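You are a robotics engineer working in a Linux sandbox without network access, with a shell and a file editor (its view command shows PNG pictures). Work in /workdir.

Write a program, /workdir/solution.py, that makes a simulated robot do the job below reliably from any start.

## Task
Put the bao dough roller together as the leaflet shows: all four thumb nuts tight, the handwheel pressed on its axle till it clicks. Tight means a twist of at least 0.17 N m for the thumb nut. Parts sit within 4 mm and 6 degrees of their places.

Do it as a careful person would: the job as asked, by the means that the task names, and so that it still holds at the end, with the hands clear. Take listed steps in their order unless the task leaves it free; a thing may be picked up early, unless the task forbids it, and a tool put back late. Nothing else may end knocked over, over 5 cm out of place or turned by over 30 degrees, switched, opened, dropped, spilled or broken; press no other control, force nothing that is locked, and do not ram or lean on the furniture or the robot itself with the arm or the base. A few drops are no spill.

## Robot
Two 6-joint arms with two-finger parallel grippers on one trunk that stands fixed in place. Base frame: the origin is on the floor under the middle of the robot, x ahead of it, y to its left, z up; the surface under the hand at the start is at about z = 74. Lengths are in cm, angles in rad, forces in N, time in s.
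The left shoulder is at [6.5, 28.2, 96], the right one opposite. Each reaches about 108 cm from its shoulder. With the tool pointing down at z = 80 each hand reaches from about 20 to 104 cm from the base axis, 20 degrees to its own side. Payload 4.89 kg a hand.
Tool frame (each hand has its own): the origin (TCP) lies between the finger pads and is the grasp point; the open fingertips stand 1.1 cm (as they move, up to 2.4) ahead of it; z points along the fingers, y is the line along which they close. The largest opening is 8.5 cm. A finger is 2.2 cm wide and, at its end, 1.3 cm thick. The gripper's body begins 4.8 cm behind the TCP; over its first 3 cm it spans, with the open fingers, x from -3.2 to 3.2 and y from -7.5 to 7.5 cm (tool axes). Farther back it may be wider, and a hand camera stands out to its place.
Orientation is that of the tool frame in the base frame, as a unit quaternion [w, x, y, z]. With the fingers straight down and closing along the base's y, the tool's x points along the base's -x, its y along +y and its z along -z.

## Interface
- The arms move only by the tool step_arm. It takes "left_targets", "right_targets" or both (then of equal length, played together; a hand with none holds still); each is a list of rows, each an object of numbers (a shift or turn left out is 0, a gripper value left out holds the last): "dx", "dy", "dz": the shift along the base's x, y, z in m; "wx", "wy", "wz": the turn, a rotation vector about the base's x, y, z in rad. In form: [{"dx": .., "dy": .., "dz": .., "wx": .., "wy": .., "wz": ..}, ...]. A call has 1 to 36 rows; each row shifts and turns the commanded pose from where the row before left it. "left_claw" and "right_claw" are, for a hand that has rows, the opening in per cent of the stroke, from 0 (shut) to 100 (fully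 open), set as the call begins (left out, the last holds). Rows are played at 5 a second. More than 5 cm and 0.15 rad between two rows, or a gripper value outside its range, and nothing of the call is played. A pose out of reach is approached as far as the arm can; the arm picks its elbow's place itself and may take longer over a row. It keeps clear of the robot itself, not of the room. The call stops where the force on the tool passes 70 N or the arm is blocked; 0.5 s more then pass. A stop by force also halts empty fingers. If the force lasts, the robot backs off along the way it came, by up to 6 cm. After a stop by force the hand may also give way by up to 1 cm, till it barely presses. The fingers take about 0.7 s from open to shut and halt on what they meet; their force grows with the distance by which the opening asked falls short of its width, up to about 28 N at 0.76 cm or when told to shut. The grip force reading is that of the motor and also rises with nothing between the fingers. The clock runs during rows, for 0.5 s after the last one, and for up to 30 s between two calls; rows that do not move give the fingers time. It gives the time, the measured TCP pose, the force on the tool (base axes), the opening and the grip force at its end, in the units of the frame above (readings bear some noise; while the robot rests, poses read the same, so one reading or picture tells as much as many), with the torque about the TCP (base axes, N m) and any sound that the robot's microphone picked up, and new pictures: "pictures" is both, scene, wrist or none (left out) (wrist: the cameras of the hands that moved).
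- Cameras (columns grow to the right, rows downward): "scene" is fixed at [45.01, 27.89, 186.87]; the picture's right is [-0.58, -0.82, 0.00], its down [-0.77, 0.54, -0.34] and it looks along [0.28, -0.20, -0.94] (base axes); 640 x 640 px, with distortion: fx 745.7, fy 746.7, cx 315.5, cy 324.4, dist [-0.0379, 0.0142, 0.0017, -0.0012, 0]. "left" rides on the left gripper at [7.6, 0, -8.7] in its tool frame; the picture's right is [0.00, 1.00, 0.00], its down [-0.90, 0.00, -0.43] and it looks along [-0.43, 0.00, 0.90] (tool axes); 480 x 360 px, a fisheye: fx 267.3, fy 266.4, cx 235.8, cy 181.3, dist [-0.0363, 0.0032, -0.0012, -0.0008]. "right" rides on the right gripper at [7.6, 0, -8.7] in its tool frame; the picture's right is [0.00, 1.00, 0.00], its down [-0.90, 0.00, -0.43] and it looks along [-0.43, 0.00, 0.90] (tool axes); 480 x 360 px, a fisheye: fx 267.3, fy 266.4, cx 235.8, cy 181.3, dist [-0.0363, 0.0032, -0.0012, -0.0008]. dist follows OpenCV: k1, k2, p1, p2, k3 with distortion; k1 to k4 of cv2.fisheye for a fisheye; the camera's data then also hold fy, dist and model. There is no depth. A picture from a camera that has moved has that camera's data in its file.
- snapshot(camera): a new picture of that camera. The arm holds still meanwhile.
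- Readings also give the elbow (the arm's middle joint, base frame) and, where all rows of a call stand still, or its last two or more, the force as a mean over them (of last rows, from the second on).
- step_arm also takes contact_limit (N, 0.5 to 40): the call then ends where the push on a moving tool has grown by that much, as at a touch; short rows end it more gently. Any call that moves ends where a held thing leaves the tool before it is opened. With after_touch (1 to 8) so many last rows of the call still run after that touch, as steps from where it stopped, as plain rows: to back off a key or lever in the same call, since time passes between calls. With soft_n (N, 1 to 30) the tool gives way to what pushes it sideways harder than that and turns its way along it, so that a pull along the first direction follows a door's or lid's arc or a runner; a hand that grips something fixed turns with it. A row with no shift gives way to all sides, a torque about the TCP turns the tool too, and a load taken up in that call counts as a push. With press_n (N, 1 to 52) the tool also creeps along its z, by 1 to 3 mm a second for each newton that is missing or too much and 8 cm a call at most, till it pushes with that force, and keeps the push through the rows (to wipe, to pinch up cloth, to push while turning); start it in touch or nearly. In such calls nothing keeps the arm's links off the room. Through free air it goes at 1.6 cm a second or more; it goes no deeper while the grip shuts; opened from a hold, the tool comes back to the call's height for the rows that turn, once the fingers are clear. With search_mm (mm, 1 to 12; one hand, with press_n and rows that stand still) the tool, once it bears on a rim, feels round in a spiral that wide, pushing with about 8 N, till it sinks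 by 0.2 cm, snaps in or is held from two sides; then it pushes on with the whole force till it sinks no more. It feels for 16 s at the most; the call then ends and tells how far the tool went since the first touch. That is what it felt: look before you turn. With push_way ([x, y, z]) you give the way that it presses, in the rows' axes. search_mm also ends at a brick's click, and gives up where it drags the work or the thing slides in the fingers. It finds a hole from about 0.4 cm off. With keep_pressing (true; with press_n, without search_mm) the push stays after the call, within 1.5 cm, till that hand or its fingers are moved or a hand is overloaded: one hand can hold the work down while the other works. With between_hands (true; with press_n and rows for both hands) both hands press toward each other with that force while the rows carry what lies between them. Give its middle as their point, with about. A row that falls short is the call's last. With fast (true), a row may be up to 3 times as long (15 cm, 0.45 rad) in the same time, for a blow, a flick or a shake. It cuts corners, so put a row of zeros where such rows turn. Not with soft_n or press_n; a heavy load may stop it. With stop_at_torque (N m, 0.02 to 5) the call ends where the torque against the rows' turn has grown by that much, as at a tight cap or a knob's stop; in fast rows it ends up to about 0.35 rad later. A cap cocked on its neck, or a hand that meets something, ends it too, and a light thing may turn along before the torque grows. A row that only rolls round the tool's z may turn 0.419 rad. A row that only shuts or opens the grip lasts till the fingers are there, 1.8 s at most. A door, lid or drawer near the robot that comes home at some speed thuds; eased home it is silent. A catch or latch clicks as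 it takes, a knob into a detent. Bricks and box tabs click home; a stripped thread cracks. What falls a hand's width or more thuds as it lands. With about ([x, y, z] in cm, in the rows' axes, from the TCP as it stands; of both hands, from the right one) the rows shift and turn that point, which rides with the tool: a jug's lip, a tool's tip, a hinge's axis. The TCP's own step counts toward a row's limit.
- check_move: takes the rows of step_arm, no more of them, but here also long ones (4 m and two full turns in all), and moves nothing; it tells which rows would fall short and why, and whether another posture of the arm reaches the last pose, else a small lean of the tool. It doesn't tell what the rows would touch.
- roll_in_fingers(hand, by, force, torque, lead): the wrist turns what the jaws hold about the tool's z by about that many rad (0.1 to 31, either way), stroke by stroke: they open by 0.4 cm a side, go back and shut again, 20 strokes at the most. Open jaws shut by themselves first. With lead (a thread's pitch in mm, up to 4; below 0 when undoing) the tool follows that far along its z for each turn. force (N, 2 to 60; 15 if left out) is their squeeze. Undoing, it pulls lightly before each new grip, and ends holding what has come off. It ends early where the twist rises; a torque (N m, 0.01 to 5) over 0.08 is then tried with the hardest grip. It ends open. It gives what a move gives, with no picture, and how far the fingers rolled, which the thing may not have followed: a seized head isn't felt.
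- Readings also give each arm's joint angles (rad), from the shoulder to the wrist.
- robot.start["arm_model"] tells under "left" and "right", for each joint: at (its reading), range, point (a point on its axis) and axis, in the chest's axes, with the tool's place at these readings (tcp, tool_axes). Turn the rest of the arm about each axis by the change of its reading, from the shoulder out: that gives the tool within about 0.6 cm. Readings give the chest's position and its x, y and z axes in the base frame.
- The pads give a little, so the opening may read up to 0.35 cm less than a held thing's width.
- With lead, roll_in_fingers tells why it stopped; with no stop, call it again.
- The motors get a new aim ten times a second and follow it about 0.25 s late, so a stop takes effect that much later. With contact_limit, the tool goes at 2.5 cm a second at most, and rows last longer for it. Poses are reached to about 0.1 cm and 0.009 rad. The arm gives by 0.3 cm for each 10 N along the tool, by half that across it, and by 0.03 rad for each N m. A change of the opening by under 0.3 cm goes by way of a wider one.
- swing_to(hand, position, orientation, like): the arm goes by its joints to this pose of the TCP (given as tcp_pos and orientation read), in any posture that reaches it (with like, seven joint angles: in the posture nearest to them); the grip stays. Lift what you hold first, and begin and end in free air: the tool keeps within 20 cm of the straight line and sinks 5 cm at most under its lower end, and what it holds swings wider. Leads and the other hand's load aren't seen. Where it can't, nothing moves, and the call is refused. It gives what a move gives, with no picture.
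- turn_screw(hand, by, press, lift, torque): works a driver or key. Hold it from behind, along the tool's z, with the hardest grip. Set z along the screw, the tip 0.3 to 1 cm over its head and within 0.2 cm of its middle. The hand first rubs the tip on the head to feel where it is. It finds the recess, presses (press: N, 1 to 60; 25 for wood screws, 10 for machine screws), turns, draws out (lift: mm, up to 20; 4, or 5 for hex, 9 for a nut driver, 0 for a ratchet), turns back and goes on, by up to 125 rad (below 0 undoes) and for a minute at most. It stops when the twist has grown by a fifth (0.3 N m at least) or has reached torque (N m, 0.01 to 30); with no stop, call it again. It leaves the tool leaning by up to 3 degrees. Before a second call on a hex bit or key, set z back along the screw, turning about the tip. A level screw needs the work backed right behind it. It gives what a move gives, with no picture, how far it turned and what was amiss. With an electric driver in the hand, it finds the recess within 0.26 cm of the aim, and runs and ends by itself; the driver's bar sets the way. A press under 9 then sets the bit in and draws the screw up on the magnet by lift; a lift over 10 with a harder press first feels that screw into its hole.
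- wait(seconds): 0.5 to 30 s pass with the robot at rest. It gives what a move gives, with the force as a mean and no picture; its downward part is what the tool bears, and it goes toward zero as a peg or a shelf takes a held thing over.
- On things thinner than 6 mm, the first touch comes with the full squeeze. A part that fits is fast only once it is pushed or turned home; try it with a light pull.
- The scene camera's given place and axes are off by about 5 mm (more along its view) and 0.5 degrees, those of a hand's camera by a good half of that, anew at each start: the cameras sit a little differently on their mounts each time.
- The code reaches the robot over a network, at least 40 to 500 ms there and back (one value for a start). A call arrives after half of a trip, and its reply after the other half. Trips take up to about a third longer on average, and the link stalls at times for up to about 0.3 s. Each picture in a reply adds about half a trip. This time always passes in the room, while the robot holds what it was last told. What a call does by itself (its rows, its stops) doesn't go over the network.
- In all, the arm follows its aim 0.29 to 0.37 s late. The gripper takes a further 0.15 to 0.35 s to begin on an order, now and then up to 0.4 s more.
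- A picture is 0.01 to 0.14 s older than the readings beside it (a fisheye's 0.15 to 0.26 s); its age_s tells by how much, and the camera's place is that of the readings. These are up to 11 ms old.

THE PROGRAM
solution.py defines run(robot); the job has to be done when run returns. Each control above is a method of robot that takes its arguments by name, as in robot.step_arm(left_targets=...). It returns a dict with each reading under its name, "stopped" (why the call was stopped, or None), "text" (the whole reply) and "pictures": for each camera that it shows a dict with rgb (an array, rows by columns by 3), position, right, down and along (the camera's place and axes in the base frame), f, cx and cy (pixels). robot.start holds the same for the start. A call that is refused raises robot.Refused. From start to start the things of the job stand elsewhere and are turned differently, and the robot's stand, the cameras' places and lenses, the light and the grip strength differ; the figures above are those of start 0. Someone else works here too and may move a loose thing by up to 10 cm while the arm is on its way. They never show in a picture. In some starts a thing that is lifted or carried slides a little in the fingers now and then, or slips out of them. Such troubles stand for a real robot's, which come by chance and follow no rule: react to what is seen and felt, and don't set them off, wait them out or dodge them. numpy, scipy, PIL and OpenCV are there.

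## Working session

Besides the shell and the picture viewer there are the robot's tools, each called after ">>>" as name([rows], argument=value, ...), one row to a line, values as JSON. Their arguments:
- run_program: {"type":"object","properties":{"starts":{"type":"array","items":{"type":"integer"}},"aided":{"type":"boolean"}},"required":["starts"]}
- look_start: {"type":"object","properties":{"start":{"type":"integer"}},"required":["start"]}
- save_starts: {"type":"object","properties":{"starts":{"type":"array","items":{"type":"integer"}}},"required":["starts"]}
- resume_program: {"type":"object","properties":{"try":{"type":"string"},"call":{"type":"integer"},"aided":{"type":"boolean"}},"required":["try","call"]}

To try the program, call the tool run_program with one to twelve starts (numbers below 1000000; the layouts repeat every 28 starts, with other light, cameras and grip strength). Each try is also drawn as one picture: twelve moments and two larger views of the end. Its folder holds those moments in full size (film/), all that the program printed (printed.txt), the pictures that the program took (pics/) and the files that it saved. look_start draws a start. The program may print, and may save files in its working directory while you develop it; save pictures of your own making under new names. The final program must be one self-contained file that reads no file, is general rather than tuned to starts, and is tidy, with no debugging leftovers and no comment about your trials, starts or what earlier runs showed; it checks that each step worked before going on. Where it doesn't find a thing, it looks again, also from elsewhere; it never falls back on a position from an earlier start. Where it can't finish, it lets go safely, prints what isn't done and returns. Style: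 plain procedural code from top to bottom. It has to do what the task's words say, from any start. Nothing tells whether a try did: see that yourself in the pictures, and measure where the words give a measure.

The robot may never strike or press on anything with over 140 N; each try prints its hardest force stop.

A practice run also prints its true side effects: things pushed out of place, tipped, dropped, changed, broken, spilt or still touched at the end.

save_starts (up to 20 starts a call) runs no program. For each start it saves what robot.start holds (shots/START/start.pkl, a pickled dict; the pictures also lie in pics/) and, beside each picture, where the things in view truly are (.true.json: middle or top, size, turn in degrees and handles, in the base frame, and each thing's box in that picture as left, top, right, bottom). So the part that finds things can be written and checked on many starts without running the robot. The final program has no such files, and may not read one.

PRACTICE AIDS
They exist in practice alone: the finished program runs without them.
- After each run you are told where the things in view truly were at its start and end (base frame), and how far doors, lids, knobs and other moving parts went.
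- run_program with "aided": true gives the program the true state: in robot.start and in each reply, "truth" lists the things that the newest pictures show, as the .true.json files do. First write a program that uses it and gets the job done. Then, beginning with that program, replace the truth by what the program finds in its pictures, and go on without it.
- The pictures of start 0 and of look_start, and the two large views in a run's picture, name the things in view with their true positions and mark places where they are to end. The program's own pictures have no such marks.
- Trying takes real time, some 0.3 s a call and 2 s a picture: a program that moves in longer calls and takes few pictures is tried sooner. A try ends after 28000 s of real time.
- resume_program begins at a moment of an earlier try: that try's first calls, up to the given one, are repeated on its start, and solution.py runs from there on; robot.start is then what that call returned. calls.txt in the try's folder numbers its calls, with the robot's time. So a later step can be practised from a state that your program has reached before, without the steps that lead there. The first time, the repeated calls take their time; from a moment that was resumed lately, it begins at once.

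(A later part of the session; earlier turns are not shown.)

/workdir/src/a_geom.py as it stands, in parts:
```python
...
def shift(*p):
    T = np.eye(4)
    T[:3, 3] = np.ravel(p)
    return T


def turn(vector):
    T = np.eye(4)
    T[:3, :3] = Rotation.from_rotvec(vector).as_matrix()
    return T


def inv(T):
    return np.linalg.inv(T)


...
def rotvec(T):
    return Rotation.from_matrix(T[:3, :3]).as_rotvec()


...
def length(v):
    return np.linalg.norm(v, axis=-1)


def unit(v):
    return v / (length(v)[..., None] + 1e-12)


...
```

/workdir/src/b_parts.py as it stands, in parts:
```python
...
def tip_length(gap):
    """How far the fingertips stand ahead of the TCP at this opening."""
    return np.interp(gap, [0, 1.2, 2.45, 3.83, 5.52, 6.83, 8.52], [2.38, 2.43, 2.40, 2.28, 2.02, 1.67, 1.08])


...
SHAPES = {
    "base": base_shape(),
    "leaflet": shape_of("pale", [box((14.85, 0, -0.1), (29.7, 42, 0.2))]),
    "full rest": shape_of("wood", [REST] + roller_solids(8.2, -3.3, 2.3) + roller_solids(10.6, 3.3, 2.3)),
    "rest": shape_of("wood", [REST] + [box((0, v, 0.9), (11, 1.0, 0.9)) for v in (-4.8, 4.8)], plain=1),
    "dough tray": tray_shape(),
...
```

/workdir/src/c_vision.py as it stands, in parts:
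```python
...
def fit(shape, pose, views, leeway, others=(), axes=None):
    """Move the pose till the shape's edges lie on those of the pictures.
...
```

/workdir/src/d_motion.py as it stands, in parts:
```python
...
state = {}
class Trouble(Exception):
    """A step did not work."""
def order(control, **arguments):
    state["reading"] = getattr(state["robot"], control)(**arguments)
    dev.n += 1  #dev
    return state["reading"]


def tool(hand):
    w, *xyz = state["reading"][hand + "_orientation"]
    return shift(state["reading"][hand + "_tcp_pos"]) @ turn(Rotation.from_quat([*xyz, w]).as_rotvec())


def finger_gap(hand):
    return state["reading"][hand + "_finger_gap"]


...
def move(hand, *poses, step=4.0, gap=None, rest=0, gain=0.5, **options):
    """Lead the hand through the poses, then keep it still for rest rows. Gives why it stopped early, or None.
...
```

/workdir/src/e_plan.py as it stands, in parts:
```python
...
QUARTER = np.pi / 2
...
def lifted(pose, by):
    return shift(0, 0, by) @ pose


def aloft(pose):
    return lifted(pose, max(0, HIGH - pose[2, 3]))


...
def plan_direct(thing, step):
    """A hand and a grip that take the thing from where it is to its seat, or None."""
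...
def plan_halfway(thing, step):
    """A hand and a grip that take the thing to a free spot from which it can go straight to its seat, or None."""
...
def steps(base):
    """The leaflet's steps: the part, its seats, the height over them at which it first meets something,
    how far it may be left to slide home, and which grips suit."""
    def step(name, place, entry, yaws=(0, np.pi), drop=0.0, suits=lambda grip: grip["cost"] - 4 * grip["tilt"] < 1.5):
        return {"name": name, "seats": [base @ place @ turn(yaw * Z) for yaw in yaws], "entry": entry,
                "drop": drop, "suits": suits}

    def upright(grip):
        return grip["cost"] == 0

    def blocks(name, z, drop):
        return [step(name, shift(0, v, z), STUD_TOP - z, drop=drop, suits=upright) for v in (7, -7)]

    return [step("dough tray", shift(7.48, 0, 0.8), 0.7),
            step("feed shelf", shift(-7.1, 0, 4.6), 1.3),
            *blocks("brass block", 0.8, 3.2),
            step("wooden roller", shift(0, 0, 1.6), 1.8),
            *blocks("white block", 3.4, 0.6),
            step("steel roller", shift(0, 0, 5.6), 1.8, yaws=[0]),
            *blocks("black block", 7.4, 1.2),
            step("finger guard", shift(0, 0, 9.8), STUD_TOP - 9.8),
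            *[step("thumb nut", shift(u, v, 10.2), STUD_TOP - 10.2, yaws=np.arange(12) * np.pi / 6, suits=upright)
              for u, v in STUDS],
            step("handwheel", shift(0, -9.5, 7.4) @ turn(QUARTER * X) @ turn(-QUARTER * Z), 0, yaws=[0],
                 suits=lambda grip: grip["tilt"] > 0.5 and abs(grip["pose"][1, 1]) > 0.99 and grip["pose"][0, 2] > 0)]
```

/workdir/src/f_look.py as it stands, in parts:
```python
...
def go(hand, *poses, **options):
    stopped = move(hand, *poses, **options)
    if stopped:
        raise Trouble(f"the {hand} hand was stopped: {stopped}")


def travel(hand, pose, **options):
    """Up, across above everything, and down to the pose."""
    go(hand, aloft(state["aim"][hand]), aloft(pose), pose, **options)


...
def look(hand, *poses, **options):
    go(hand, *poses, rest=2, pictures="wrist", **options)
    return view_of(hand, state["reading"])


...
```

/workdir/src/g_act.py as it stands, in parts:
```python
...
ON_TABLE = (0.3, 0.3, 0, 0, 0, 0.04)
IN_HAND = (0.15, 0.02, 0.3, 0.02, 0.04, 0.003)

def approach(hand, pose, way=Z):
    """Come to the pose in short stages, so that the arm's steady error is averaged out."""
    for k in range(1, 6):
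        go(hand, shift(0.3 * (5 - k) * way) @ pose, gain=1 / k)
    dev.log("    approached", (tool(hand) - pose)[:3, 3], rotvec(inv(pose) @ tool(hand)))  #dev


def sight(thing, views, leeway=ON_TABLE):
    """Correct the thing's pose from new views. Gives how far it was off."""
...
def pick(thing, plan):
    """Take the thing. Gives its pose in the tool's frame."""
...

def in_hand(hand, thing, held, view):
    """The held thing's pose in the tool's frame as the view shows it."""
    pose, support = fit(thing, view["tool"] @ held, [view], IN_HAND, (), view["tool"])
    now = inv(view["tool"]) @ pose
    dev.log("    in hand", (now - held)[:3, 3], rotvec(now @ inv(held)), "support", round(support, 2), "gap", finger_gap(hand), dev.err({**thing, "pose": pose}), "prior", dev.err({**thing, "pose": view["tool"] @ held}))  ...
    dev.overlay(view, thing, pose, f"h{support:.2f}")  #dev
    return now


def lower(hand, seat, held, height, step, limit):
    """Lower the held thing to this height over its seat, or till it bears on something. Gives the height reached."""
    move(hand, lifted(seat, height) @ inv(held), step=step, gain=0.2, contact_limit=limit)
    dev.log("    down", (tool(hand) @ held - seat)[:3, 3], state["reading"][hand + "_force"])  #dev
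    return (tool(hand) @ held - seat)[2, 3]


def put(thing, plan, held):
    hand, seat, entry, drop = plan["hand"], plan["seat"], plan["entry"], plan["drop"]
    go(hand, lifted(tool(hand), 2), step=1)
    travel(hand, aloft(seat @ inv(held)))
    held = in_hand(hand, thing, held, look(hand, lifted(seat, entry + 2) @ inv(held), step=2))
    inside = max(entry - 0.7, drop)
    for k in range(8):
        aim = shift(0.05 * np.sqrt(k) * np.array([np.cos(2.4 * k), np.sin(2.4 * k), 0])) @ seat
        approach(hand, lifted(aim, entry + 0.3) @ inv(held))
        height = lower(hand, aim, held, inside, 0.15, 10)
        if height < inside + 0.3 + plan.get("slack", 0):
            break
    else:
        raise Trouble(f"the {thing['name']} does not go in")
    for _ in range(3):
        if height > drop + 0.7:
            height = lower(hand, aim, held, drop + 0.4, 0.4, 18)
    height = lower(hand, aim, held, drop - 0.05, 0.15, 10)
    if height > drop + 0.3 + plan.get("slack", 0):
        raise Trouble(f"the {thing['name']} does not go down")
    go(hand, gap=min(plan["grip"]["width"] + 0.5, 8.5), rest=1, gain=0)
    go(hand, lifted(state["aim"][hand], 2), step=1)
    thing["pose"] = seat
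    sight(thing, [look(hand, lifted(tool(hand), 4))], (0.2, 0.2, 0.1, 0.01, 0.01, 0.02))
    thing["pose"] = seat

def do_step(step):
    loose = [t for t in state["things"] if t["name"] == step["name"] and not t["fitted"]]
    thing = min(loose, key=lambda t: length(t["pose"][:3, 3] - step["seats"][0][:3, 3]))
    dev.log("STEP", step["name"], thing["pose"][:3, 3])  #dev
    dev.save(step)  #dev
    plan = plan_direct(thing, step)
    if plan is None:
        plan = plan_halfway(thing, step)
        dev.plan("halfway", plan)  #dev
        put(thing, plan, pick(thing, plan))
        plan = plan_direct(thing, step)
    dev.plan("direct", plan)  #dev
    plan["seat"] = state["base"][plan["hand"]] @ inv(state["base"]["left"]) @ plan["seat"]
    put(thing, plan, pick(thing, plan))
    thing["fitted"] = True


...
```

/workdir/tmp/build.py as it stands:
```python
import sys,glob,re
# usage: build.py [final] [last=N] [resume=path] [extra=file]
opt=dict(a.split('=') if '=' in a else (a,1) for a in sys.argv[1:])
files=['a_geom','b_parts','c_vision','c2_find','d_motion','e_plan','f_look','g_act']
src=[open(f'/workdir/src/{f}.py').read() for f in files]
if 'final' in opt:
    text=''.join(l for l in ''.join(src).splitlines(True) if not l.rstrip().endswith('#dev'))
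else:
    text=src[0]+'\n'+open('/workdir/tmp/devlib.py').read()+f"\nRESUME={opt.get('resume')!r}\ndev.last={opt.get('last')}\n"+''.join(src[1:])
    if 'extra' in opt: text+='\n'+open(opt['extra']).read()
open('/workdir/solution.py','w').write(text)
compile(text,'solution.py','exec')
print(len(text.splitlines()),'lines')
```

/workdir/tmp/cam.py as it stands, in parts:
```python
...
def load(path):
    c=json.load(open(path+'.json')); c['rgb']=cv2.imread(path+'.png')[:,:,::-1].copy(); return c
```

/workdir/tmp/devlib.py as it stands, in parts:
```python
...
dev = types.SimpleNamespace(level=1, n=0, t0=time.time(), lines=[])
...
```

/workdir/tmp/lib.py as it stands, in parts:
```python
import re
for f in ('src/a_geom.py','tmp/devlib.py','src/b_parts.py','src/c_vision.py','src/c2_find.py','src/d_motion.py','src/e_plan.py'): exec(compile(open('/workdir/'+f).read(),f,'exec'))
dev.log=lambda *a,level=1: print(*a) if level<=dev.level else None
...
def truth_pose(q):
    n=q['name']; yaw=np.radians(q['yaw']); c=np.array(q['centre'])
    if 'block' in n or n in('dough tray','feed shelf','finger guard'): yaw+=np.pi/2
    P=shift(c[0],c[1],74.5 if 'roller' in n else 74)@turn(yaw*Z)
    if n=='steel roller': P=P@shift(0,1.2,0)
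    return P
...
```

>>> run_program(starts=[7,3], aided=true)

```text
start 7: the program crashed; ended at 356 s after 140 calls; force stops 0; side effects: dr white0 is still touched; picture: runs/022_start7/film.png
truly, at the start (base frame, cm): brass block middle [76.1, 31.4, 75.3], turned 74.0 degrees; brass block middle [77.7, 19.9, 75.3], turned -112.0 degrees; white block middle [62.6, 2.0, 76.0], turned 6.0 degrees; white block middle [84.4, 36.6, 76.0], turned -144.0 degrees; black block middle [65.5, 24.8, 75.2], turned 10.0 degrees; black block middle [95.4, -5.6, 75.2], turned 136.0 degrees; wooden roller middle [66.4, -15.0, 76.3], turned -17.0 degrees; steel roller middle [72.4, -18.1, 76.3], turned -17.0 degrees; finger guard middle [83.7, -35.3, 75.0], turned -79.0 degrees; feed shelf middle [99.6, 33.6, 75.0], turned 92.0 degrees; dough tray middle [97.3, 13.7, 75.1], turned 170.0 degrees; thumb nut middle [88.0, -14.2, 74.7], turned -107.0 degrees; thumb nut middle [87.5, 17.9, 74.7], turned -12.0 degrees; thumb nut middle [84.7, -19.9, 74.7], turned -143.0 degrees; thumb nut middle [81.3, -12.3, 74.7], turned -23.0 degrees; handwheel middle [96.5, -29.8, 76.1], turned 32.0 degrees
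truly, at the end (base frame, cm): brass block middle [79.6, -5.0, 76.1], turned 90.0 degrees; brass block middle [79.5, 9.0, 76.1], turned -90.0 degrees; white block middle [79.5, 8.9, 79.5], turned 90.0 degrees; white block middle [84.4, 36.6, 76.0], turned -144.0 degrees; black block middle [65.5, 24.8, 75.2], turned 10.0 degrees; black block middle [95.4, -5.6, 75.2], turned 136.0 degrees; wooden roller middle [79.5, 2.1, 77.4], turned 0.0 degrees; steel roller middle [72.3, -18.1, 76.3], turned -17.0 degrees; finger guard middle [83.7, -35.3, 75.0], turned -79.0 degrees; feed shelf middle [72.3, 2.0, 79.6], turned 90.0 degrees; dough tray middle [87.1, 1.9, 75.9], turned 90.0 degrees; thumb nut middle [88.0, -14.2, 74.7], turned -107.0 degrees; thumb nut middle [87.5, 17.9, 74.7], turned -12.0 degrees; thumb nut middle [84.7, -19.9, 74.7], turned -143.0 degrees; thumb nut middle [81.3, -12.3, 74.7], turned -23.0 degrees; handwheel middle [96.5, -29.8, 76.1], turned 32.0 degrees
Traceback (most recent call last):
  File "solution.py", line 1047, in run
    do_step(step)
    ~~~~~~~^^^^^^
  File "solution.py", line 1034, in do_step
    put(thing, plan, pick(thing, plan))
    ~~~^^^^^^^^^^^^^^^^^^^^^^^^^^^^^^^^
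  File "solution.py", line 1013, in put
    raise Trouble(f"the {thing['name']} does not go down")
<run_path>.Trouble: the white block does not go down

start 3: the program crashed; ended at 437 s after 182 calls; force stops 0; side effects: dr white0 is still touched; picture: runs/022_start3/film.png
truly, at the start (base frame, cm): brass block middle [72.6, 27.6, 75.3], turned 1.0 degrees; brass block middle [82.7, 27.3, 75.3], turned -104.0 degrees; white block middle [66.9, 8.4, 76.0], turned -61.0 degrees; white block middle [70.4, 16.1, 76.0], turned -133.0 degrees; black block middle [73.4, 8.0, 75.2], turned -176.0 degrees; black block middle [63.9, 29.4, 75.2], turned 177.0 degrees; wooden roller middle [69.7, -36.0, 76.3], turned 3.0 degrees; steel roller middle [76.4, -36.9, 76.3], turned 3.0 degrees; finger guard middle [90.7, -30.5, 75.0], turned -13.0 degrees; feed shelf middle [91.7, 15.5, 75.0], turned -5.0 degrees; dough tray middle [99.0, -6.5, 75.1], turned -86.0 degrees; thumb nut middle [64.2, -17.5, 74.7], turned -147.0 degrees; thumb nut middle [80.1, 4.6, 74.7], turned -148.0 degrees; thumb nut middle [97.1, -20.8, 74.7], turned -100.0 degrees; thumb nut middle [90.4, -38.9, 74.7], turned 2.0 degrees; handwheel middle [100.4, -41.5, 76.1], turned -109.0 degrees
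truly, at the end (base frame, cm): brass block middle [79.5, -15.0, 76.1], turned 90.0 degrees; brass block middle [79.5, -1.0, 76.1], turned -90.0 degrees; white block middle [79.5, -0.9, 79.4], turned -90.0 degrees; white block middle [70.4, 16.1, 76.0], turned -133.0 degrees; black block middle [73.4, 8.0, 75.2], turned -176.0 degrees; black block middle [63.9, 29.4, 75.2], turned 177.0 degrees; wooden roller middle [79.5, -8.1, 77.4], turned 0.0 degrees; steel roller middle [76.4, -36.9, 76.3], turned 3.0 degrees; finger guard middle [90.7, -30.5, 75.0], turned -13.0 degrees; feed shelf middle [72.3, -7.9, 79.6], turned -90.0 degrees; dough tray middle [87.0, -7.9, 75.9], turned -91.0 degrees; thumb nut middle [64.2, -17.5, 74.7], turned -147.0 degrees; thumb nut middle [80.1, 4.6, 74.7], turned -148.0 degrees; thumb nut middle [97.1, -20.8, 74.7], turned -100.0 degrees; thumb nut middle [90.4, -38.9, 74.7], turned 2.0 degrees; handwheel middle [100.4, -41.5, 76.1], turned -109.0 degrees
Traceback (most recent call last):
  File "solution.py", line 1047, in run
    do_step(step)
    ~~~~~~~^^^^^^
  File "solution.py", line 1034, in do_step
    put(thing, plan, pick(thing, plan))
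    ~~~^^^^^^^^^^^^^^^^^^^^^^^^^^^^^^^^
  File "solution.py", line 1013, in put
    raise Trouble(f"the {thing['name']} does not go down")
<run_path>.Trouble: the white block does not go down
```

```bash
cd /workdir; cut -c1-220 runs/022_start7/log.txt | grep -v candidate | tail -75; echo; cut -c1-220 runs/022_start3/log.txt | tail -18
```

```text
[   65.9 c16] found black block [65.498 24.877 74.   ] err [-0.    0.08  0.  ] tilt 0 0.59
[   65.9 c16] found thumb nut [ 84.699 -19.853  74.   ] err [-0.    0.05  0.  ] tilt 0 0.71
[   65.9 c16] found thumb nut [ 88.003 -14.186  74.   ] err [0.   0.01 0.  ] tilt 0 0.67
[   65.9 c16] found thumb nut [ 81.297 -12.314  74.   ] err [-0.   -0.01  0.  ] tilt 0 0.66
[   65.9 c16] found thumb nut [87.522 17.91  74.   ] err [0.02 0.01 0.  ] tilt 0 0.65
[   65.9 c16] STEP dough tray [97.338 13.7   74.   ]
[   65.9 c16]   plan direct left tilt 15 width 6.6 gap 8.4 drop 0.0 seat [86.994  2.012 74.8  ]
[  106.2 c19]     sight dough tray [97.286 13.683 74.   ] off 0.055 support 0.62 err [-0.01 -0.02 -0.  ] tilt 0
[  110.8 c21]     sight dough tray [97.28  13.659 74.   ] off 0.025 support 0.52 err [-0.02 -0.04 -0.  ] tilt 0
[  116.1 c24]     gap 6.6 31.9 [0.0, -0.1, 2.3]
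[  116.1 c24]     sight dough tray [97.257 13.547 74.   ] off 0.114 support 0.47 err [-0.04 -0.05 -0.  ] tilt 0
[  125.3 c27]     in hand [ 0.186 -0.004  0.313] [-0.     0.005 -0.   ] support 0.62 gap 6.6 err [-0.03  0.13  0.18] tilt 0 prior err [-0.03  0.03  0.53] tilt 0
[  131.5 c32]     approached [ 0.028 -0.025 -0.109] [-0.002 -0.002  0.001]
[  134.2 c33]     down [0.005 0.088 0.18 ] [0.0, 0.1, 2.4]
[  135.4 c34]     down [0.064 0.048 0.17 ] [-0.7, 1.6, 4.4]
[  141.0 c37]     sight dough tray [87.075  1.961 74.928] off 0.161 support 0.8 err [-0.02  0.06  0.13] tilt 0
[  141.0 c37] STEP feed shelf [99.597 33.63  74.   ]
[  141.0 c37]   plan direct left tilt 8 width 0.3 gap 2.1 drop 0.0 seat [72.414  2.024 78.6  ]
[  148.2 c39]     sight feed shelf [99.58  33.591 74.   ] off 0.043 support 0.8 err [-0.02 -0.01  0.  ] tilt 0
[  152.8 c41]     sight feed shelf [99.586 33.581 74.   ] off 0.012 support 0.68 err [-0.01 -0.02  0.  ] tilt 0
[  157.2 c44]     gap 0.27 27.6 [0.1, -0.2, 0.8]
[  157.2 c44]     sight feed shelf [99.683 33.579 74.   ] off 0.097 support 0.6 err [ 0.08 -0.02  0.  ] tilt 0
[  165.4 c47]     in hand [ 0.03   0.007 -0.013] [-0.     0.018 -0.001] support 0.69 gap 0.27 err [ 0.08  0.04 -0.03] tilt 0 prior err [ 0.09  0.03 -0.03] tilt 0
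[  171.7 c52]     approached [ 0.086 -0.019 -0.026] [ 0.006 -0.     0.003]
[  174.0 c53]     down [0.032 0.045 0.649] [-1.0, 0.5, -1.5]
[  176.0 c54]     down [ 0.062 -0.038  0.026] [-0.3, -1.0, 0.5]
[  181.1 c57]     sight feed shelf [72.507  2.036 78.584] off 0.095 support 0.8 err [ 0.12  0.04 -0.02] tilt 0
[  181.1 c57] STEP brass block [77.679 19.917 74.   ]
[  181.1 c57]   plan direct left tilt 0 width 1.6 gap 3.4 drop 2.4 seat [79.519  9.018 74.8  ]
[  186.5 c59]     sight brass block [77.717 19.904 74.   ] off 0.04 support 0.79 err [0.02 0.   0.  ] tilt 0
[  190.9 c61]     sight brass block [77.781 19.881 74.   ] off 0.068 support 0.77 err [ 0.08 -0.02  0.  ] tilt 0
[  195.4 c64]     gap 1.6 31.9 [0.0, 0.0, 0.1]
[  195.4 c64]     sight brass block [77.767 19.901 74.   ] off 0.024 support 0.7 err [0.07 0.   0.  ] tilt 0
[  203.3 c67]     in hand [ 0.013  0.005 -0.007] [-0.    -0.008  0.   ] support 0.68 gap 1.6 err [0.01 0.04 0.01] tilt 0 prior err [0.03 0.04 0.  ] tilt 0
[  209.6 c72]     approached [0.01  0.056 0.007] [-0.002  0.002  0.003]
[  211.9 c73]     down [ 0.124  0.094 10.047] [0.0, 0.4, -1.1]
[  216.8 c74]     down [0.046 0.05  2.917] [-1.3, -1.7, -1.6]
[  218.5 c75]     down [0.034 0.06  2.457] [-0.5, -2.8, -1.1]
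[  223.5 c78]     sight brass block [79.531  8.976 74.794] off 0.044 support 0.78 err [ 0.03 -0.02 -0.01] tilt 0
[  223.5 c78] STEP brass block [76.086 31.422 74.   ]
[  223.5 c78]   plan direct left tilt 0 width 1.6 gap 3.4 drop 2.4 seat [79.508 -4.982 74.8  ]
[  229.4 c80]     sight brass block [76.144 31.379 74.   ] off 0.072 support 0.77 err [ 0.04 -0.02  0.  ] tilt 0
[  233.9 c82]     sight brass block [76.184 31.383 74.   ] off 0.04 support 0.74 err [ 0.08 -0.02  0.  ] tilt 0
[  238.7 c85]     gap 1.63 31.3 [0.5, -0.4, 0.8]
[  238.7 c85]     sight brass block [76.179 31.434 74.   ] off 0.051 support 0.72 err [0.08 0.03 0.  ] tilt 0
[  246.2 c88]     in hand [ 0.017  0.018 -0.022] [-0.004 -0.001  0.   ] support 0.72 gap 1.63 err [-0.03 -0.    0.04] tilt 0 prior err [-0.01 -0.01  0.02] tilt 0
[  252.3 c93]     approached [-0.01  -0.015 -0.088] [0.    0.004 0.002]
[  254.7 c94]     down [-0.088  0.034 10.032] [1.8, 0.8, -1.8]
[  259.5 c95]     down [0.025 0.034 2.872] [-0.4, -0.3, -2.1]
[  261.3 c96]     down [-0.055 -0.016  2.352] [-0.3, -0.5, -1.5]
[  266.8 c99]     sight brass block [79.581 -5.001 74.815] off 0.077 support 0.69 err [-0.02 -0.    0.02] tilt 0
[  266.8 c99] STEP wooden roller [ 66.492 -14.955  74.5  ]
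[  266.8 c99]   plan direct right tilt 0 width 3.6 gap 5.4 drop 0.0 seat [79.514  2.018 75.6  ]
[  277.9 c102]     sight wooden roller [ 66.462 -14.948  74.5  ] off 0.031 support 0.75 err [ 0.06  0.05 -0.  ] tilt 90
[  282.5 c104]     sight wooden roller [ 66.444 -14.915  74.5  ] off 0.038 support 0.62 err [ 0.04  0.09 -0.  ] tilt 90
[  287.9 c107]     gap 3.53 31.5 [0.5, -0.5, -0.8]
[  287.9 c107]     sight wooden roller [ 66.411 -14.891  74.5  ] off 0.041 support 0.6 err [ 0.01  0.11 -0.  ] tilt 90
[  295.3 c110]     in hand [ 0.224 -0.012 -0.166] [ 0.003 -0.016 -0.   ] support 0.72 gap 3.53 err [-0.02 -0.2   0.13] tilt 90 prior err [-0.03  0.06 -0.03] tilt 90
[  301.6 c115]     approached [-0.015 -0.068  0.01 ] [-0.004 -0.    -0.003]
[  303.9 c116]     down [-0.06  -0.073  1.22 ] [-0.4, -0.3, -1.3]
[  305.3 c117]     down [-0.014 -0.007  0.55 ] [0.2, -0.3, -1.6]
[  307.3 c118]     down [ 0.06  -0.04   0.158] [-0.3, 1.8, 1.0]
[  312.3 c121]     sight wooden roller [79.548  2.163 75.621] off 0.17 support 0.74 err [-0.05  0.07  0.02] tilt 90
[  312.3 c121] STEP white block [62.641  2.009 74.   ]
[  312.3 c121]   plan direct left tilt 0 width 1.6 gap 3.4 drop 0.0 seat [79.519  9.018 77.4  ]
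[  323.6 c124]     sight white block [62.629  1.958 74.   ] off 0.052 support 0.84 err [ 0.03 -0.04  0.  ] tilt 0
[  328.0 c126]     sight white block [62.617  1.963 74.   ] off 0.013 support 0.71 err [ 0.02 -0.04  0.  ] tilt 0
[  332.5 c129]     gap 1.61 31.9 [-0.7, 0.5, 0.3]
[  332.5 c129]     sight white block [62.42   1.941 74.   ] off 0.198 support 0.71 err [ 0.02 -0.06  0.  ] tilt 0
[  340.0 c132]     in hand [ 0.011  0.025 -0.078] [-0.005 -0.004  0.   ] support 0.71 gap 1.61 err [ 0.05 -0.03  0.04] tilt 0 prior err [ 0.07 -0.05 -0.04] tilt 0
[  346.3 c137]     approached [-0.028 -0.022 -0.012] [ 0.002  0.004 -0.   ]
[  348.7 c138]     down [-0.028  0.079  7.618] [-0.4, -0.6, -0.7]
[  353.2 c139]     down [-0.029  0.019  0.428] [1.9, -0.1, -0.2]
[  355.4 c140]     STOP [-0.03  -0.043 -0.438] [1.0, -0.4, 0.7] [-0.03, -0.04, 0.03] 1.61 stopped in row 4 (left hand): the force on the tool changed by as much as was asked; the commanded pose now lies on the row's line
[  355.4 c140]     down [ 0.068 -0.022  0.389] [1.0, -0.4, 0.7]

[  375.9 c149]     sight wooden roller [ 69.802 -36.079  74.5  ] off 0.037 support 0.57 err [ 0.   -0.08 -0.  ] tilt 90
[  383.5 c152]     in hand [ 0.254  0.001 -0.021] [-0.     0.045  0.   ] support 0.63 gap 3.55 err [ 0.01  0.08 -0.02] tilt 90 prior err [ 0.01 -0.09 -0.04] tilt 90
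[  389.0 c157]     approached [ 0.017 -0.022 -0.004] [-0.003  0.002  0.005]
[  391.3 c158]     down [-0.071 -0.021  1.175] [1.1, 1.2, 1.1]
[  392.5 c159]     down [-0.029  0.029  0.466] [-0.3, 1.2, 2.0]
[  394.2 c160]     down [-0.019 -0.02  -0.024] [0.2, -2.0, 2.0]
[  399.0 c163]     sight wooden roller [79.466 -7.912 75.681] off 0.115 support 0.72 err [-0.03  0.19  0.08] tilt 90
[  399.0 c163] STEP white block [66.985  8.4   74.   ]
[  399.0 c163]   plan direct left tilt 0 width 1.6 gap 3.4 drop 0.0 seat [79.521 -0.979 77.4  ]
[  408.8 c166]     sight white block [66.94   8.407 74.   ] off 0.046 support 0.89 err [0.04 0.01 0.  ] tilt 0
[  412.9 c168]     sight white block [66.977  8.432 74.   ] off 0.045 support 0.8 err [0.08 0.03 0.  ] tilt 0
[  417.0 c171]     gap 1.62 24.8 [0.4, 0.1, 0.4]
[  417.0 c171]     sight white block [66.967  8.388 74.   ] off 0.045 support 0.78 err [ 0.07 -0.01  0.  ] tilt 0
[  422.6 c174]     in hand [-0.037 -0.004 -0.03 ] [ 0.002 -0.008 -0.   ] support 0.82 gap 1.62 err [ 0.04  0.01 -0.  ] tilt 0 prior err [ 0.02  0.01 -0.03] tilt 0
[  428.1 c179]     approached [ 0.017  0.015 -0.02 ] [-0.001 -0.002  0.003]
[  430.4 c180]     down [0.035 0.078 7.52 ] [0.4, -0.4, 0.0]
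[  434.8 c181]     down [0.094 0.088 0.55 ] [-0.5, -0.9, 2.0]
[  436.4 c182]     down [0.073 0.038 0.49 ] [-1.1, 2.1, 9.4]
```

```bash
cd /workdir; ls runs/022_start3 | head -80 | tr '\n' ' '; ls runs/022_start3/film; grep -E "in hand|STEP|plan|STOP" runs/022_start3/log.txt | cut -c1-200; tail -5 runs/022_start3/calls.txt
```

```text
calls.txt film film.png log.txt o0018_000.jpg o0020_001.jpg o0023_002.jpg o0026_003.jpg o0037_004.jpg o0039_005.jpg o0041_006.jpg o0044_007.jpg o0047_008.jpg o0057_009.jpg o0060_010.jpg o0062_011.jpg o0065_012.jpg o0068_013.jpg o0078_014.jpg o0080_015.jpg o0082_016.jpg o0085_017.jpg o0088_018.jpg o0099_019.jpg o0101_020.jpg o0103_021.jpg o0106_022.jpg o0109_023.jpg o0120_024.jpg o0123_025.jpg o0125_026.jpg o0128_027.jpg o0131_028.jpg o0142_029.jpg o0144_030.jpg o0146_031.jpg o0149_032.jpg o0152_033.jpg o0163_034.jpg o0166_035.jpg o0168_036.jpg o0171_037.jpg o0174_038.jpg pics printed.txt solution.py state00_c16.pkl state01_c57.pkl state02_c78.pkl state03_c99.pkl state04_c142.pkl state05_c163.pkl v0018_000.pkl v0020_001.pkl v0023_002.pkl v0026_003.pkl v0037_004.pkl v0039_005.pkl v0041_006.pkl v0044_007.pkl v0047_008.pkl v0057_009.pkl v0060_010.pkl v0062_011.pkl v0065_012.pkl v0068_013.pkl v0078_014.pkl v0080_015.pkl v0082_016.pkl v0085_017.pkl v0088_018.pkl v0099_019.pkl v0101_020.pkl v0103_021.pkl v0106_022.pkl v0109_023.pkl v0120_024.pkl v0123_025.pkl v0125_026.pkl v0128_027.pkl 00_0s.png
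01_23s.png
02_46s.png
03_97s.png
04_116s.png
05_138s.png
06_173s.png
07_205s.png
08_243s.png
09_316s.png
10_375s.png
11_437s.png
[   63.1 c16] STEP dough tray [99.003 -6.514 74.   ]
[   63.1 c16]   plan halfway right tilt 22 width 0.3 gap 2.1 drop 0 seat [79.516 18.021 74.   ]
[  115.3 c26]     in hand [ 0.046 -0.053 -0.069] [ 0.014  0.017 -0.   ] support 0.74 gap 0.25 err [-0.16  0.03  0.09] tilt 0 prior err [-0.11  0.07  0.04] tilt 0
[  130.7 c37]   plan direct right tilt 22 width 6.6 gap 8.4 drop 0.0 seat [87.003 -7.977 74.8  ]
[  154.7 c47]     in hand [ 0.032 -0.048  0.018] [ 0.014  0.03  -0.   ] support 0.54 gap 6.61 err [ 0.02  0.07 -0.08] tilt 0 prior err [ 0.06  0.07 -0.07] tilt 0
[  168.0 c57] STEP feed shelf [91.691 15.536 74.   ]
[  168.0 c57]   plan direct left tilt 0 width 0.3 gap 2.1 drop 0.0 seat [72.423 -7.981 78.6  ]
[  195.5 c68]     in hand [-0.13   0.059  0.251] [-0.016 -0.003 -0.001] support 0.74 gap 0.28 err [ 0.15  0.03 -0.18] tilt 1 prior err [ 0.03 -0.01  0.07] tilt 1
[  209.7 c78] STEP brass block [82.668 27.363 74.   ]
[  209.7 c78]   plan direct left tilt 0 width 1.6 gap 3.4 drop 2.4 seat [79.521 -0.979 74.8  ]
[  230.1 c88]     in hand [-0.009 -0.005  0.01 ] [ 0.002 -0.003  0.   ] support 0.75 gap 1.62 err [ 0.04  0.07 -0.06] tilt 0 prior err [ 0.04  0.08 -0.05] tilt 0
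[  248.8 c99] STEP brass block [72.596 27.551 74.   ]
[  248.8 c99]   plan halfway left tilt 8 width 1.6 gap 3.4 drop 0 seat [ 67.527 -21.982  74.   ]
[  301.4 c109]     in hand [-0.003 -0.003  0.209] [ 0.001 -0.007 -0.   ] support 0.83 gap 1.59 err [0.07 0.05 0.  ] tilt 0 prior err [0.05 0.05 0.21] tilt 0
[  317.1 c120]   plan direct right tilt 0 width 1.6 gap 3.4 drop 2.4 seat [ 79.525 -14.979  74.8  ]
[  342.3 c131]     in hand [ 0.008  0.011 -0.008] [-0.003  0.002  0.   ] support 0.78 gap 1.6 err [ 0.04 -0.02 -0.05] tilt 0 prior err [ 0.04 -0.03 -0.06] tilt 0
[  361.4 c142] STEP wooden roller [ 69.787 -35.924  74.5  ]
[  361.4 c142]   plan direct right tilt 0 width 3.6 gap 5.4 drop 0.0 seat [79.523 -7.979 75.6  ]
[  383.5 c152]     in hand [ 0.254  0.001 -0.021] [-0.     0.045  0.   ] support 0.63 gap 3.55 err [ 0.01  0.08 -0.02] tilt 90 prior err [ 0.01 -0.09 -0.04] tilt 90
[  399.0 c163] STEP white block [66.985  8.4   74.   ]
[  399.0 c163]   plan direct left tilt 0 width 1.6 gap 3.4 drop 0.0 seat [79.521 -0.979 77.4  ]
[  422.6 c174]     in hand [-0.037 -0.004 -0.03 ] [ 0.002 -0.008 -0.   ] support 0.82 gap 1.62 err [ 0.04  0.01 -0.  ] tilt 0 prior err [ 0.02  0.01 -0.03] tilt 0
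178 427.0 s step_arm
179 428.1 s step_arm
180 430.4 s step_arm
181 434.8 s step_arm
182 436.4 s step_arm
```

View /workdir/runs/022_start3/film.png

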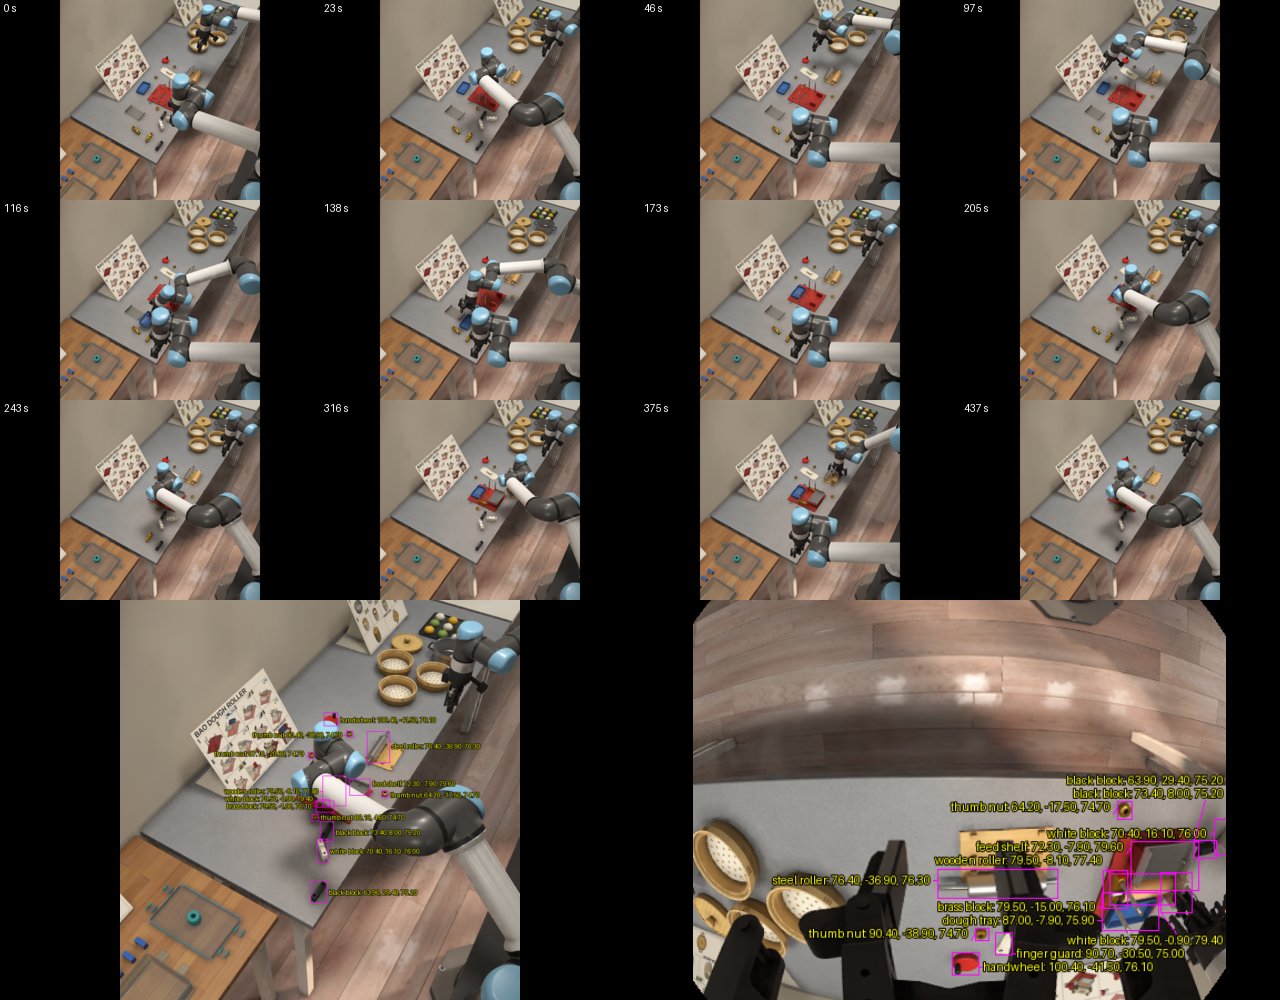

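```bash
cd /workdir; for r in 022_start7 022_start3; do ls -l --time-style=full-iso runs/$r | awk '{print $7,$9}' | sort | sed -n '2,4p;$p'; done; ls runs/022_start3/pics | tail -3; nproc; cat runs/022_start3/printed.txt | head
```

```text
00:00:00.000000000 calls.txt
00:00:00.000000000 film.png
11:32:53.227743643 solution.py
11:38:39.877555579 film
00:00:00.000000000 calls.txt
00:00:00.000000000 film.png
11:32:53.459320886 solution.py
11:41:38.569561737 film
203_left.png
207_left.json
207_left.png
2
Traceback (most recent call last):
  File "solution.py", line 1047, in run
    do_step(step)
    ~~~~~~~^^^^^^
  File "solution.py", line 1034, in do_step
    put(thing, plan, pick(thing, plan))
```

```bash
cd /workdir; python3 - <<'E'
s=open('src/g_act.py').read()
a=s.index('def in_hand'); b=s.index('def do_step')
new='''def in_hand(hand, thing, held, view):
    """The held thing's pose in the tool's frame as the view shows it: it may have slid down or sagged."""
    axes = view["tool"] @ shift(0, 0, tip_length(finger_gap(hand)) - 0.6)
    axes[:3, :3] = np.c_[unit(np.cross(axes[:3, 1], Z)), axes[:3, 1], Z]
    axes[:3, 2] = np.cross(axes[:3, 0], axes[:3, 1])
    pose, support = fit(thing, view["tool"] @ held, [view], IN_HAND, (), axes)
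    now = inv(view["tool"]) @ pose
    dev.log("    in hand", (pose - view["tool"] @ held)[:3, 3], rotvec(now @ inv(held)), "support", round(support, 2), "gap", finger_gap(hand), dev.err({**thing, "pose": pose}), "prior", dev.err({**thing, "pose": view["tool"] @ held}))  #dev
    dev.overlay(view, thing, pose, f"h{support:.2f}")  #dev
    if support < 0.3:
        raise Trouble(f"the {thing['name']} has left the fingers")
    return now


def over(seat, height):
    return seat @ shift(0, 0, height)


def height_over(seat, hand, held):
    return (inv(seat) @ tool(hand) @ held)[2, 3]


def lower(hand, thing, seat, held, height, step, limit):
    """Lower the held thing to this height over its seat, or till it bears on something. Gives how it is held then."""
    stopped = move(hand, over(seat, height) @ inv(held), step=step, gain=0.2, contact_limit=limit)
    dev.log("    down", (tool(hand) @ held - seat)[:3, 3], state["reading"][hand + "_force"])  #dev
    if height_over(seat, hand, held) > height + 0.3:
        return in_hand(hand, thing, held, look(hand, gain=0))
    return held


def bring(thing, plan, held):
    """Carry the thing to a little over where it enters its seat. Gives how it is held then."""
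    hand = plan["hand"]
    go(hand, lifted(tool(hand), 2), step=1)
    goal = over(plan["seat"], plan["entry"] + 2) @ inv(held)
    travel(hand, aloft(goal))
    return in_hand(hand, thing, held, look(hand, goal, step=2))


def spiral(seat, k):
    return seat @ shift(0.05 * np.sqrt(k) * np.array([np.cos(2.4 * k), np.sin(2.4 * k), 0]))


def put(thing, plan, held):
    hand, seat, entry, drop = plan["hand"], plan["seat"], plan["entry"], plan["drop"]
    held = bring(thing, plan, held)
    inside = max(entry - 0.7, drop)
    for k in range(8):
        aim = spiral(seat, k)
        approach(hand, over(aim, entry + 0.3) @ inv(held))
        held = lower(hand, thing, aim, held, inside, 0.15, 10)
        if height_over(seat, hand, held) < inside + 0.3 + plan.get("slack", 0):
            break
    else:
        raise Trouble(f"the {thing['name']} does not go in")
    for _ in range(3):
        if height_over(seat, hand, held) > drop + 0.7:
            held = lower(hand, thing, aim, held, drop + 0.4, 0.4, 18)
    held = lower(hand, thing, aim, held, drop - 0.05, 0.15, 10)
    if height_over(seat, hand, held) > drop + 0.6 + plan.get("slack", 0):
        raise Trouble(f"the {thing['name']} does not go down")
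    go(hand, gap=min(plan["grip"]["width"] + 0.5, 8.5), rest=1, gain=0)
    go(hand, lifted(state["aim"][hand], 2), step=1)
    thing["pose"] = seat
    sight(thing, [look(hand, lifted(tool(hand), 4))], (0.2, 0.2, 0.1, 0.01, 0.01, 0.02))
    thing["pose"] = seat


def screw(thing, plan, held):
    hand, seat, entry = plan["hand"], plan["seat"], plan["entry"]
    held = bring(thing, plan, held)
    approach(hand, over(seat, entry + 0.3) @ inv(held))
    held = lower(hand, thing, seat, held, entry - 0.9, 0.1, 6)
    for k in range(8):
        reading = order("roll_in_fingers", hand=hand, by=6.28 if k < 2 else 12.56, force=15, torque=0.24, lead=dev.lead)
        dev.text(height_over(seat, hand, held))  #dev
        state["aim"][hand] = tool(hand)
        view = look(hand, gain=0)
        thing["pose"] = over(seat, height_over(seat, hand, held))
        try:
            sight(thing, [view], (0.03, 0.03, 0.4, 0, 0, 0))
        except Trouble:
            pass
        if (inv(seat) @ thing["pose"])[2, 3] < 0.1 and k > 1:
            break
    go(hand, lifted(state["aim"][hand], 3), step=1)
    thing["pose"] = seat


def press(thing, plan, held):
    hand, seat, entry = plan["hand"], plan["seat"], plan["entry"]
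    held = bring(thing, plan, held)
    approach(hand, over(seat, entry + 0.6) @ inv(held), seat[:3, 2])
    held = lower(hand, thing, seat, held, entry - 1.2, 0.1, 6)
    order("step_arm", **{hand + "_targets": [{"dx": 0}] * 10}, press_n=25, search_mm=4, push_way=(-seat[:3, 2]).tolist())
    dev.text(height_over(seat, hand, held))  #dev
    state["aim"][hand] = tool(hand)
    held = in_hand(hand, thing, held, look(hand, gain=0))
    dev.log("    at", (inv(seat) @ tool(hand) @ held)[:3, 3])  #dev
    move(hand, shift(0.4 * seat[:3, 2]) @ tool(hand), step=0.1, contact_limit=6)
    dev.text(height_over(seat, hand, held))  #dev
    go(hand, gap=7, rest=1, gain=0)
    look(hand, tool(hand) @ shift(0, 0, -6), step=1)
    look(hand, aloft(tool(hand)))


'''
s=s[:a]+new+s[b:]
s=s.replace("IN_HAND = (0.15, 0.02, 0.3, 0.02, 0.04, 0.003)","IN_HAND = (0.03, 0.02, 0.4, 0.01, 0.04, 0.003)")
s=s.replace('''    put(thing, plan, pick(thing, plan))
    thing["fitted"] = True''','''    {"thumb nut": screw, "handwheel": press}.get(step["name"], put)(thing, plan, pick(thing, plan))
    thing["fitted"] = True''')
open('src/g_act.py','w').write(s)
s=open('src/e_plan.py').read()
s=s.replace("turn(-QUARTER * Z), 0, yaws=[0],","turn(-QUARTER * Z), 1.1, yaws=[0],")
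open('src/e_plan.py','w').write(s)
s=open('tmp/devlib.py').read()
s+='''
dev.lead = 2.0
def _text(*a):
    r = state["reading"]
    skip = ("chest", "truth", "t:", "left_joint", "right_joint", "left_elbow", "right_elbow", "left_orient", "right_orient")
    dev.log("    TEXT", *a, " | ".join(l for l in r["text"].splitlines() if not l.startswith(skip))[:900])
dev.text = _text
'''
open('tmp/devlib.py','w').write(s)
E
python3 tmp/build.py; cat tmp/lib.py; cat > tmp/t7.py <<'E'
import sys; sys.path.insert(0,'tmp')
from lib import *
import pickle,time
L=pickle.load(open('tmp/layouts.pkl','rb'))
print(type(L), (list(L.items())[0] if isinstance(L,dict) else L[0]))
E
python3 tmp/t7.py | cut -c1-1500
```

```text
1118 lines
import re
for f in ('src/a_geom.py','tmp/devlib.py','src/b_parts.py','src/c_vision.py','src/c2_find.py','src/d_motion.py','src/e_plan.py'): exec(compile(open('/workdir/'+f).read(),f,'exec'))
dev.log=lambda *a,level=1: print(*a) if level<=dev.level else None
draw,sheet=dev.draw,dev.sheet
import glob,json
MOUNT=nudge(np.array([7.63,0,-8.68,-0.3487,-0.3487,1.5415]))
def loadpic(path):
    c=json.load(open(path+'.json')); c['rgb']=cv2.imread(path+'.png')[:,:,::-1].copy(); return c
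def truth_pose(q):
    n=q['name']; yaw=np.radians(q['yaw']); c=np.array(q['centre'])
    if 'block' in n or n in('dough tray','feed shelf','finger guard'): yaw+=np.pi/2
    P=shift(c[0],c[1],74.5 if 'roller' in n else 74)@turn(yaw*Z)
    if n=='steel roller': P=P@shift(0,1.2,0)
    return P
def loadv(f):
    light,name,pose,text,oth=pickle.load(open(f,'rb'))
    v=dict(light); v['image']=cv2.GaussianBlur(v['rgb'].astype(np.float32),(0,0),0.6)
    return v,name,pose,text,[{**SHAPES[n],'name':n,'pose':p} for n,p in oth]
<class 'dict'> (0, (np.float64(75.52745624957387), np.float64(1.7834721187613054), [{'name': 'brass block', 'centre': [65.8, 44.2, 75.3], 'size': [1.6, 6.6, 2.6], 'yaw': 128.0, 'tilt': 0, 'foot_top_z': [74.0, 76.6], 'box': [109, 523, 154, 548]}, {'name': 'brass block', 'centre': [77.6, 19.2, 75.3], 'size': [1.6, 6.6, 2.6], 'yaw': -84.0, 'tilt': 0, 'foot_top_z': [74.0, 76.6], 'box': [218, 351, 255, 393]}, {'name': 'white block', 'centre': [65.4, 20.6, 76.0], 'size': [1.6, 6.6, 4.0], 'yaw': 90.0, 'tilt': 0, 'foot_top_z': [74.0, 78.0], 'box': [255, 418, 291, 465]}, {'name': 'white block', 'centre': [82.6, 29.7, 76.0], 'size': [1.6, 6.6, 4.0], 'yaw': -131.0, 'tilt': 0, 'foot_top_z': [74.0, 78.0], 'box': [148, 358, 171, 408]}, {'name': 'black block', 'centre': [66.9, 27.2, 75.2], 'size': [1.6, 6.6, 2.4], 'yaw': -143.0, 'tilt': 0, 'foot_top_z': [74.0, 76.4], 'box': [228, 436, 244, 454]}, {'name': 'black block', 'centre': [70.0, 35.2, 75.2], 'size': [1.6, 6.6, 2.4], 'yaw': -110.0, 'tilt': 0, 'foot_top_z': [74.0, 76.4]}, {'name': 'wooden roller', 'centre': [67.2, -30.1, 76.3], 'size': [3.6, 3.6, 16.4], 'yaw': 19.0, 'tilt': 90, 'foot_top_z': [74.3, 78.2], 'box': [500, 211, 556, 290]}, {'name': 'steel roller', 'centre': [73.8, -29.0, 76.3], 'size': [3.6, 3.6, 18.8],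 'yaw': 19.0, 'tilt': 90, 'foot_top_z': [74.3, 78.2], 'box': [464, 181, 527, 268]}, {'name': 'finger guard', 'centre': [84.4, -25.5, 75.0], 'size': [16.0, 6.6, 2.0], 'yaw': 88.0, 'tilt': 0, 'foot_top_z': [74.0, 76.0], 'box':
```

```bash
cd /workdir; cat > tmp/t7.py <<'E'
import sys; sys.path.insert(0,'tmp')
from lib import *
import pickle,time
L=pickle.load(open('tmp/layouts.pkl','rb'))
def setup(k):
    bx,by,T=L[k]
    base=shift(74.5 if bx<77.5 else 79.5,by,74)
    things=[{**SHAPES['base'],'name':'base','pose':base},{**SHAPES['leaflet'],'name':'leaflet','pose':base@shift(28.5,0,0)@turn(-np.pi/3*Y)}]
    for q in T:
        if q['name'] in SHAPES: things.append({**SHAPES[q['name']],'name':q['name'],'pose':truth_pose(q),'fitted':False})
    w=[t for t in things if t['name']=='wooden roller'][0]['pose']
    things.append({**SHAPES['rest'],'name':'rest','pose':w@shift(3.3,0,-0.5)})
    state.update(things=things,base={'left':base,'right':base})
    return base,things
if __name__=='__main__':
  for k in map(int,sys.argv[1:]):
    base,things=setup(k); out=[]; t0=time.time()
    for step in steps(base):
        loose=[t for t in things if t['name']==step['name'] and not t['fitted']]
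        if not loose: out.append('MISSING '+step['name']); continue
        thing=min(loose,key=lambda t: length(t['pose'][:3,3]-step['seats'][0][:3,3]))
        t1=time.time()
        p=plan_direct(thing,step)
        if p is None:
            h=plan_halfway(thing,step)
            if h is None: out.append(f"NONE {step['name']}"); thing['pose']=step['seats'][0]; thing['fitted']=True; continue
            thing['pose']=h['seat']; p=plan_direct(thing,step)
            out.append(f"{step['name'].split()[0]}({h['hand'][0]}{round(np.degrees(h['grip']['tilt']))}>{p['hand'][0]} {time.time()-t1:.0f}s)")
        thing['pose']=p['seat']; thing['fitted']=True
    print(k,f'{time.time()-t0:.0f}s',*out,flush=True)
E
(OMP_NUM_THREADS=1 timeout 570 python3 tmp/t7.py $(seq 0 2 27) > tmp/p0.txt 2>&1 &) ; OMP_NUM_THREADS=1 timeout 570 python3 tmp/t7.py $(seq 1 2 27) > tmp/p1.txt 2>&1; sort -n tmp/p0.txt tmp/p1.txt
```

```text
0 18s thumb(l8>l 11s) thumb(r8>r 2s) thumb(r15>r 2s) handwheel(r8>r 1s)
1 11s brass(l8>l 2s) black(l8>l 1s) thumb(r8>l 3s) handwheel(r30>r 1s)
2 8s thumb(l15>l 3s) thumb(r15>r 1s) handwheel(r15>r 1s)
3 13s dough(r22>r 2s) brass(l0>r 2s) black(l0>r 1s) thumb(r15>r 2s) handwheel(r15>r 3s)
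4 20s thumb(l8>l 8s) thumb(r22>l 9s)
5 7s thumb(r15>r 2s) thumb(r30>r 2s)
6 7s dough(l15>r 1s) brass(l15>l 1s) thumb(r8>r 1s)
7 26s black(r22>l 2s) thumb(r15>l 20s)
8 24s brass(r30>r 2s) thumb(r15>l 16s) handwheel(r0>r 1s)
9 21s thumb(l30>l 4s) thumb(r30>r 1s) thumb(r8>r 12s)
10 17s brass(r15>r 2s) white(l0>l 3s) thumb(r8>r 6s)
11 14s white(l8>l 1s) thumb(r15>r 3s) thumb(r30>r 3s) handwheel(r0>r 2s)
12 30s dough(l15>l 3s) brass(l8>l 3s) black(l8>l 2s) thumb(l15>l 18s)
13 27s white(r15>r 11s) thumb(r30>r 9s)
14 16s white(l22>l 2s) black(l8>l 3s) thumb(l22>l 4s) thumb(r8>r 3s)
15 15s dough(l15>l 2s) brass(l15>l 5s) thumb(r22>l 3s)
16 10s thumb(r30>l 2s) thumb(l15>l 2s) handwheel(r0>r 2s)
17 53s thumb(l38>l 25s) thumb(l22>l 10s) thumb(r8>r 14s)
18 28s dough(l22>l 2s) thumb(l8>l 20s) thumb(r8>r 2s)
19 31s thumb(r8>l 17s) thumb(r8>r 9s) handwheel(r30>r 2s)
20 17s thumb(l8>l 4s) thumb(r8>r 8s) handwheel(r8>r 1s)
21 38s thumb(l8>l 2s) thumb(r15>l 2s) thumb(r15>r 3s) thumb(r8>r 27s)
22 16s thumb(l22>l 2s) thumb(r15>r 2s) handwheel(r22>r 8s)
23 23s brass(r8>r 3s) white(l0>r 1s) black(l0>r 2s) thumb(r8>r 4s) thumb(r8>r 9s)
24 23s dough(l30>l 2s) thumb(l15>l 2s) thumb(r0>l 10s) thumb(r30>r 3s) handwheel(r15>r 2s)
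25 37s brass(r15>r 3s) thumb(r22>r 29s)
26 82s brass(l0>r 3s) white(l0>r 17s) black(l22>r 9s) thumb(r22>r 17s) thumb(r22>r 29s) thumb(r22>r 2s) handwheel(r8>r 2s)
27 54s white(l15>l 2s) white(l15>l 2s) thumb(l8>l 3s) thumb(l30>l 3s) thumb(r8>l 39s) handwheel(r22>r 1s)
```

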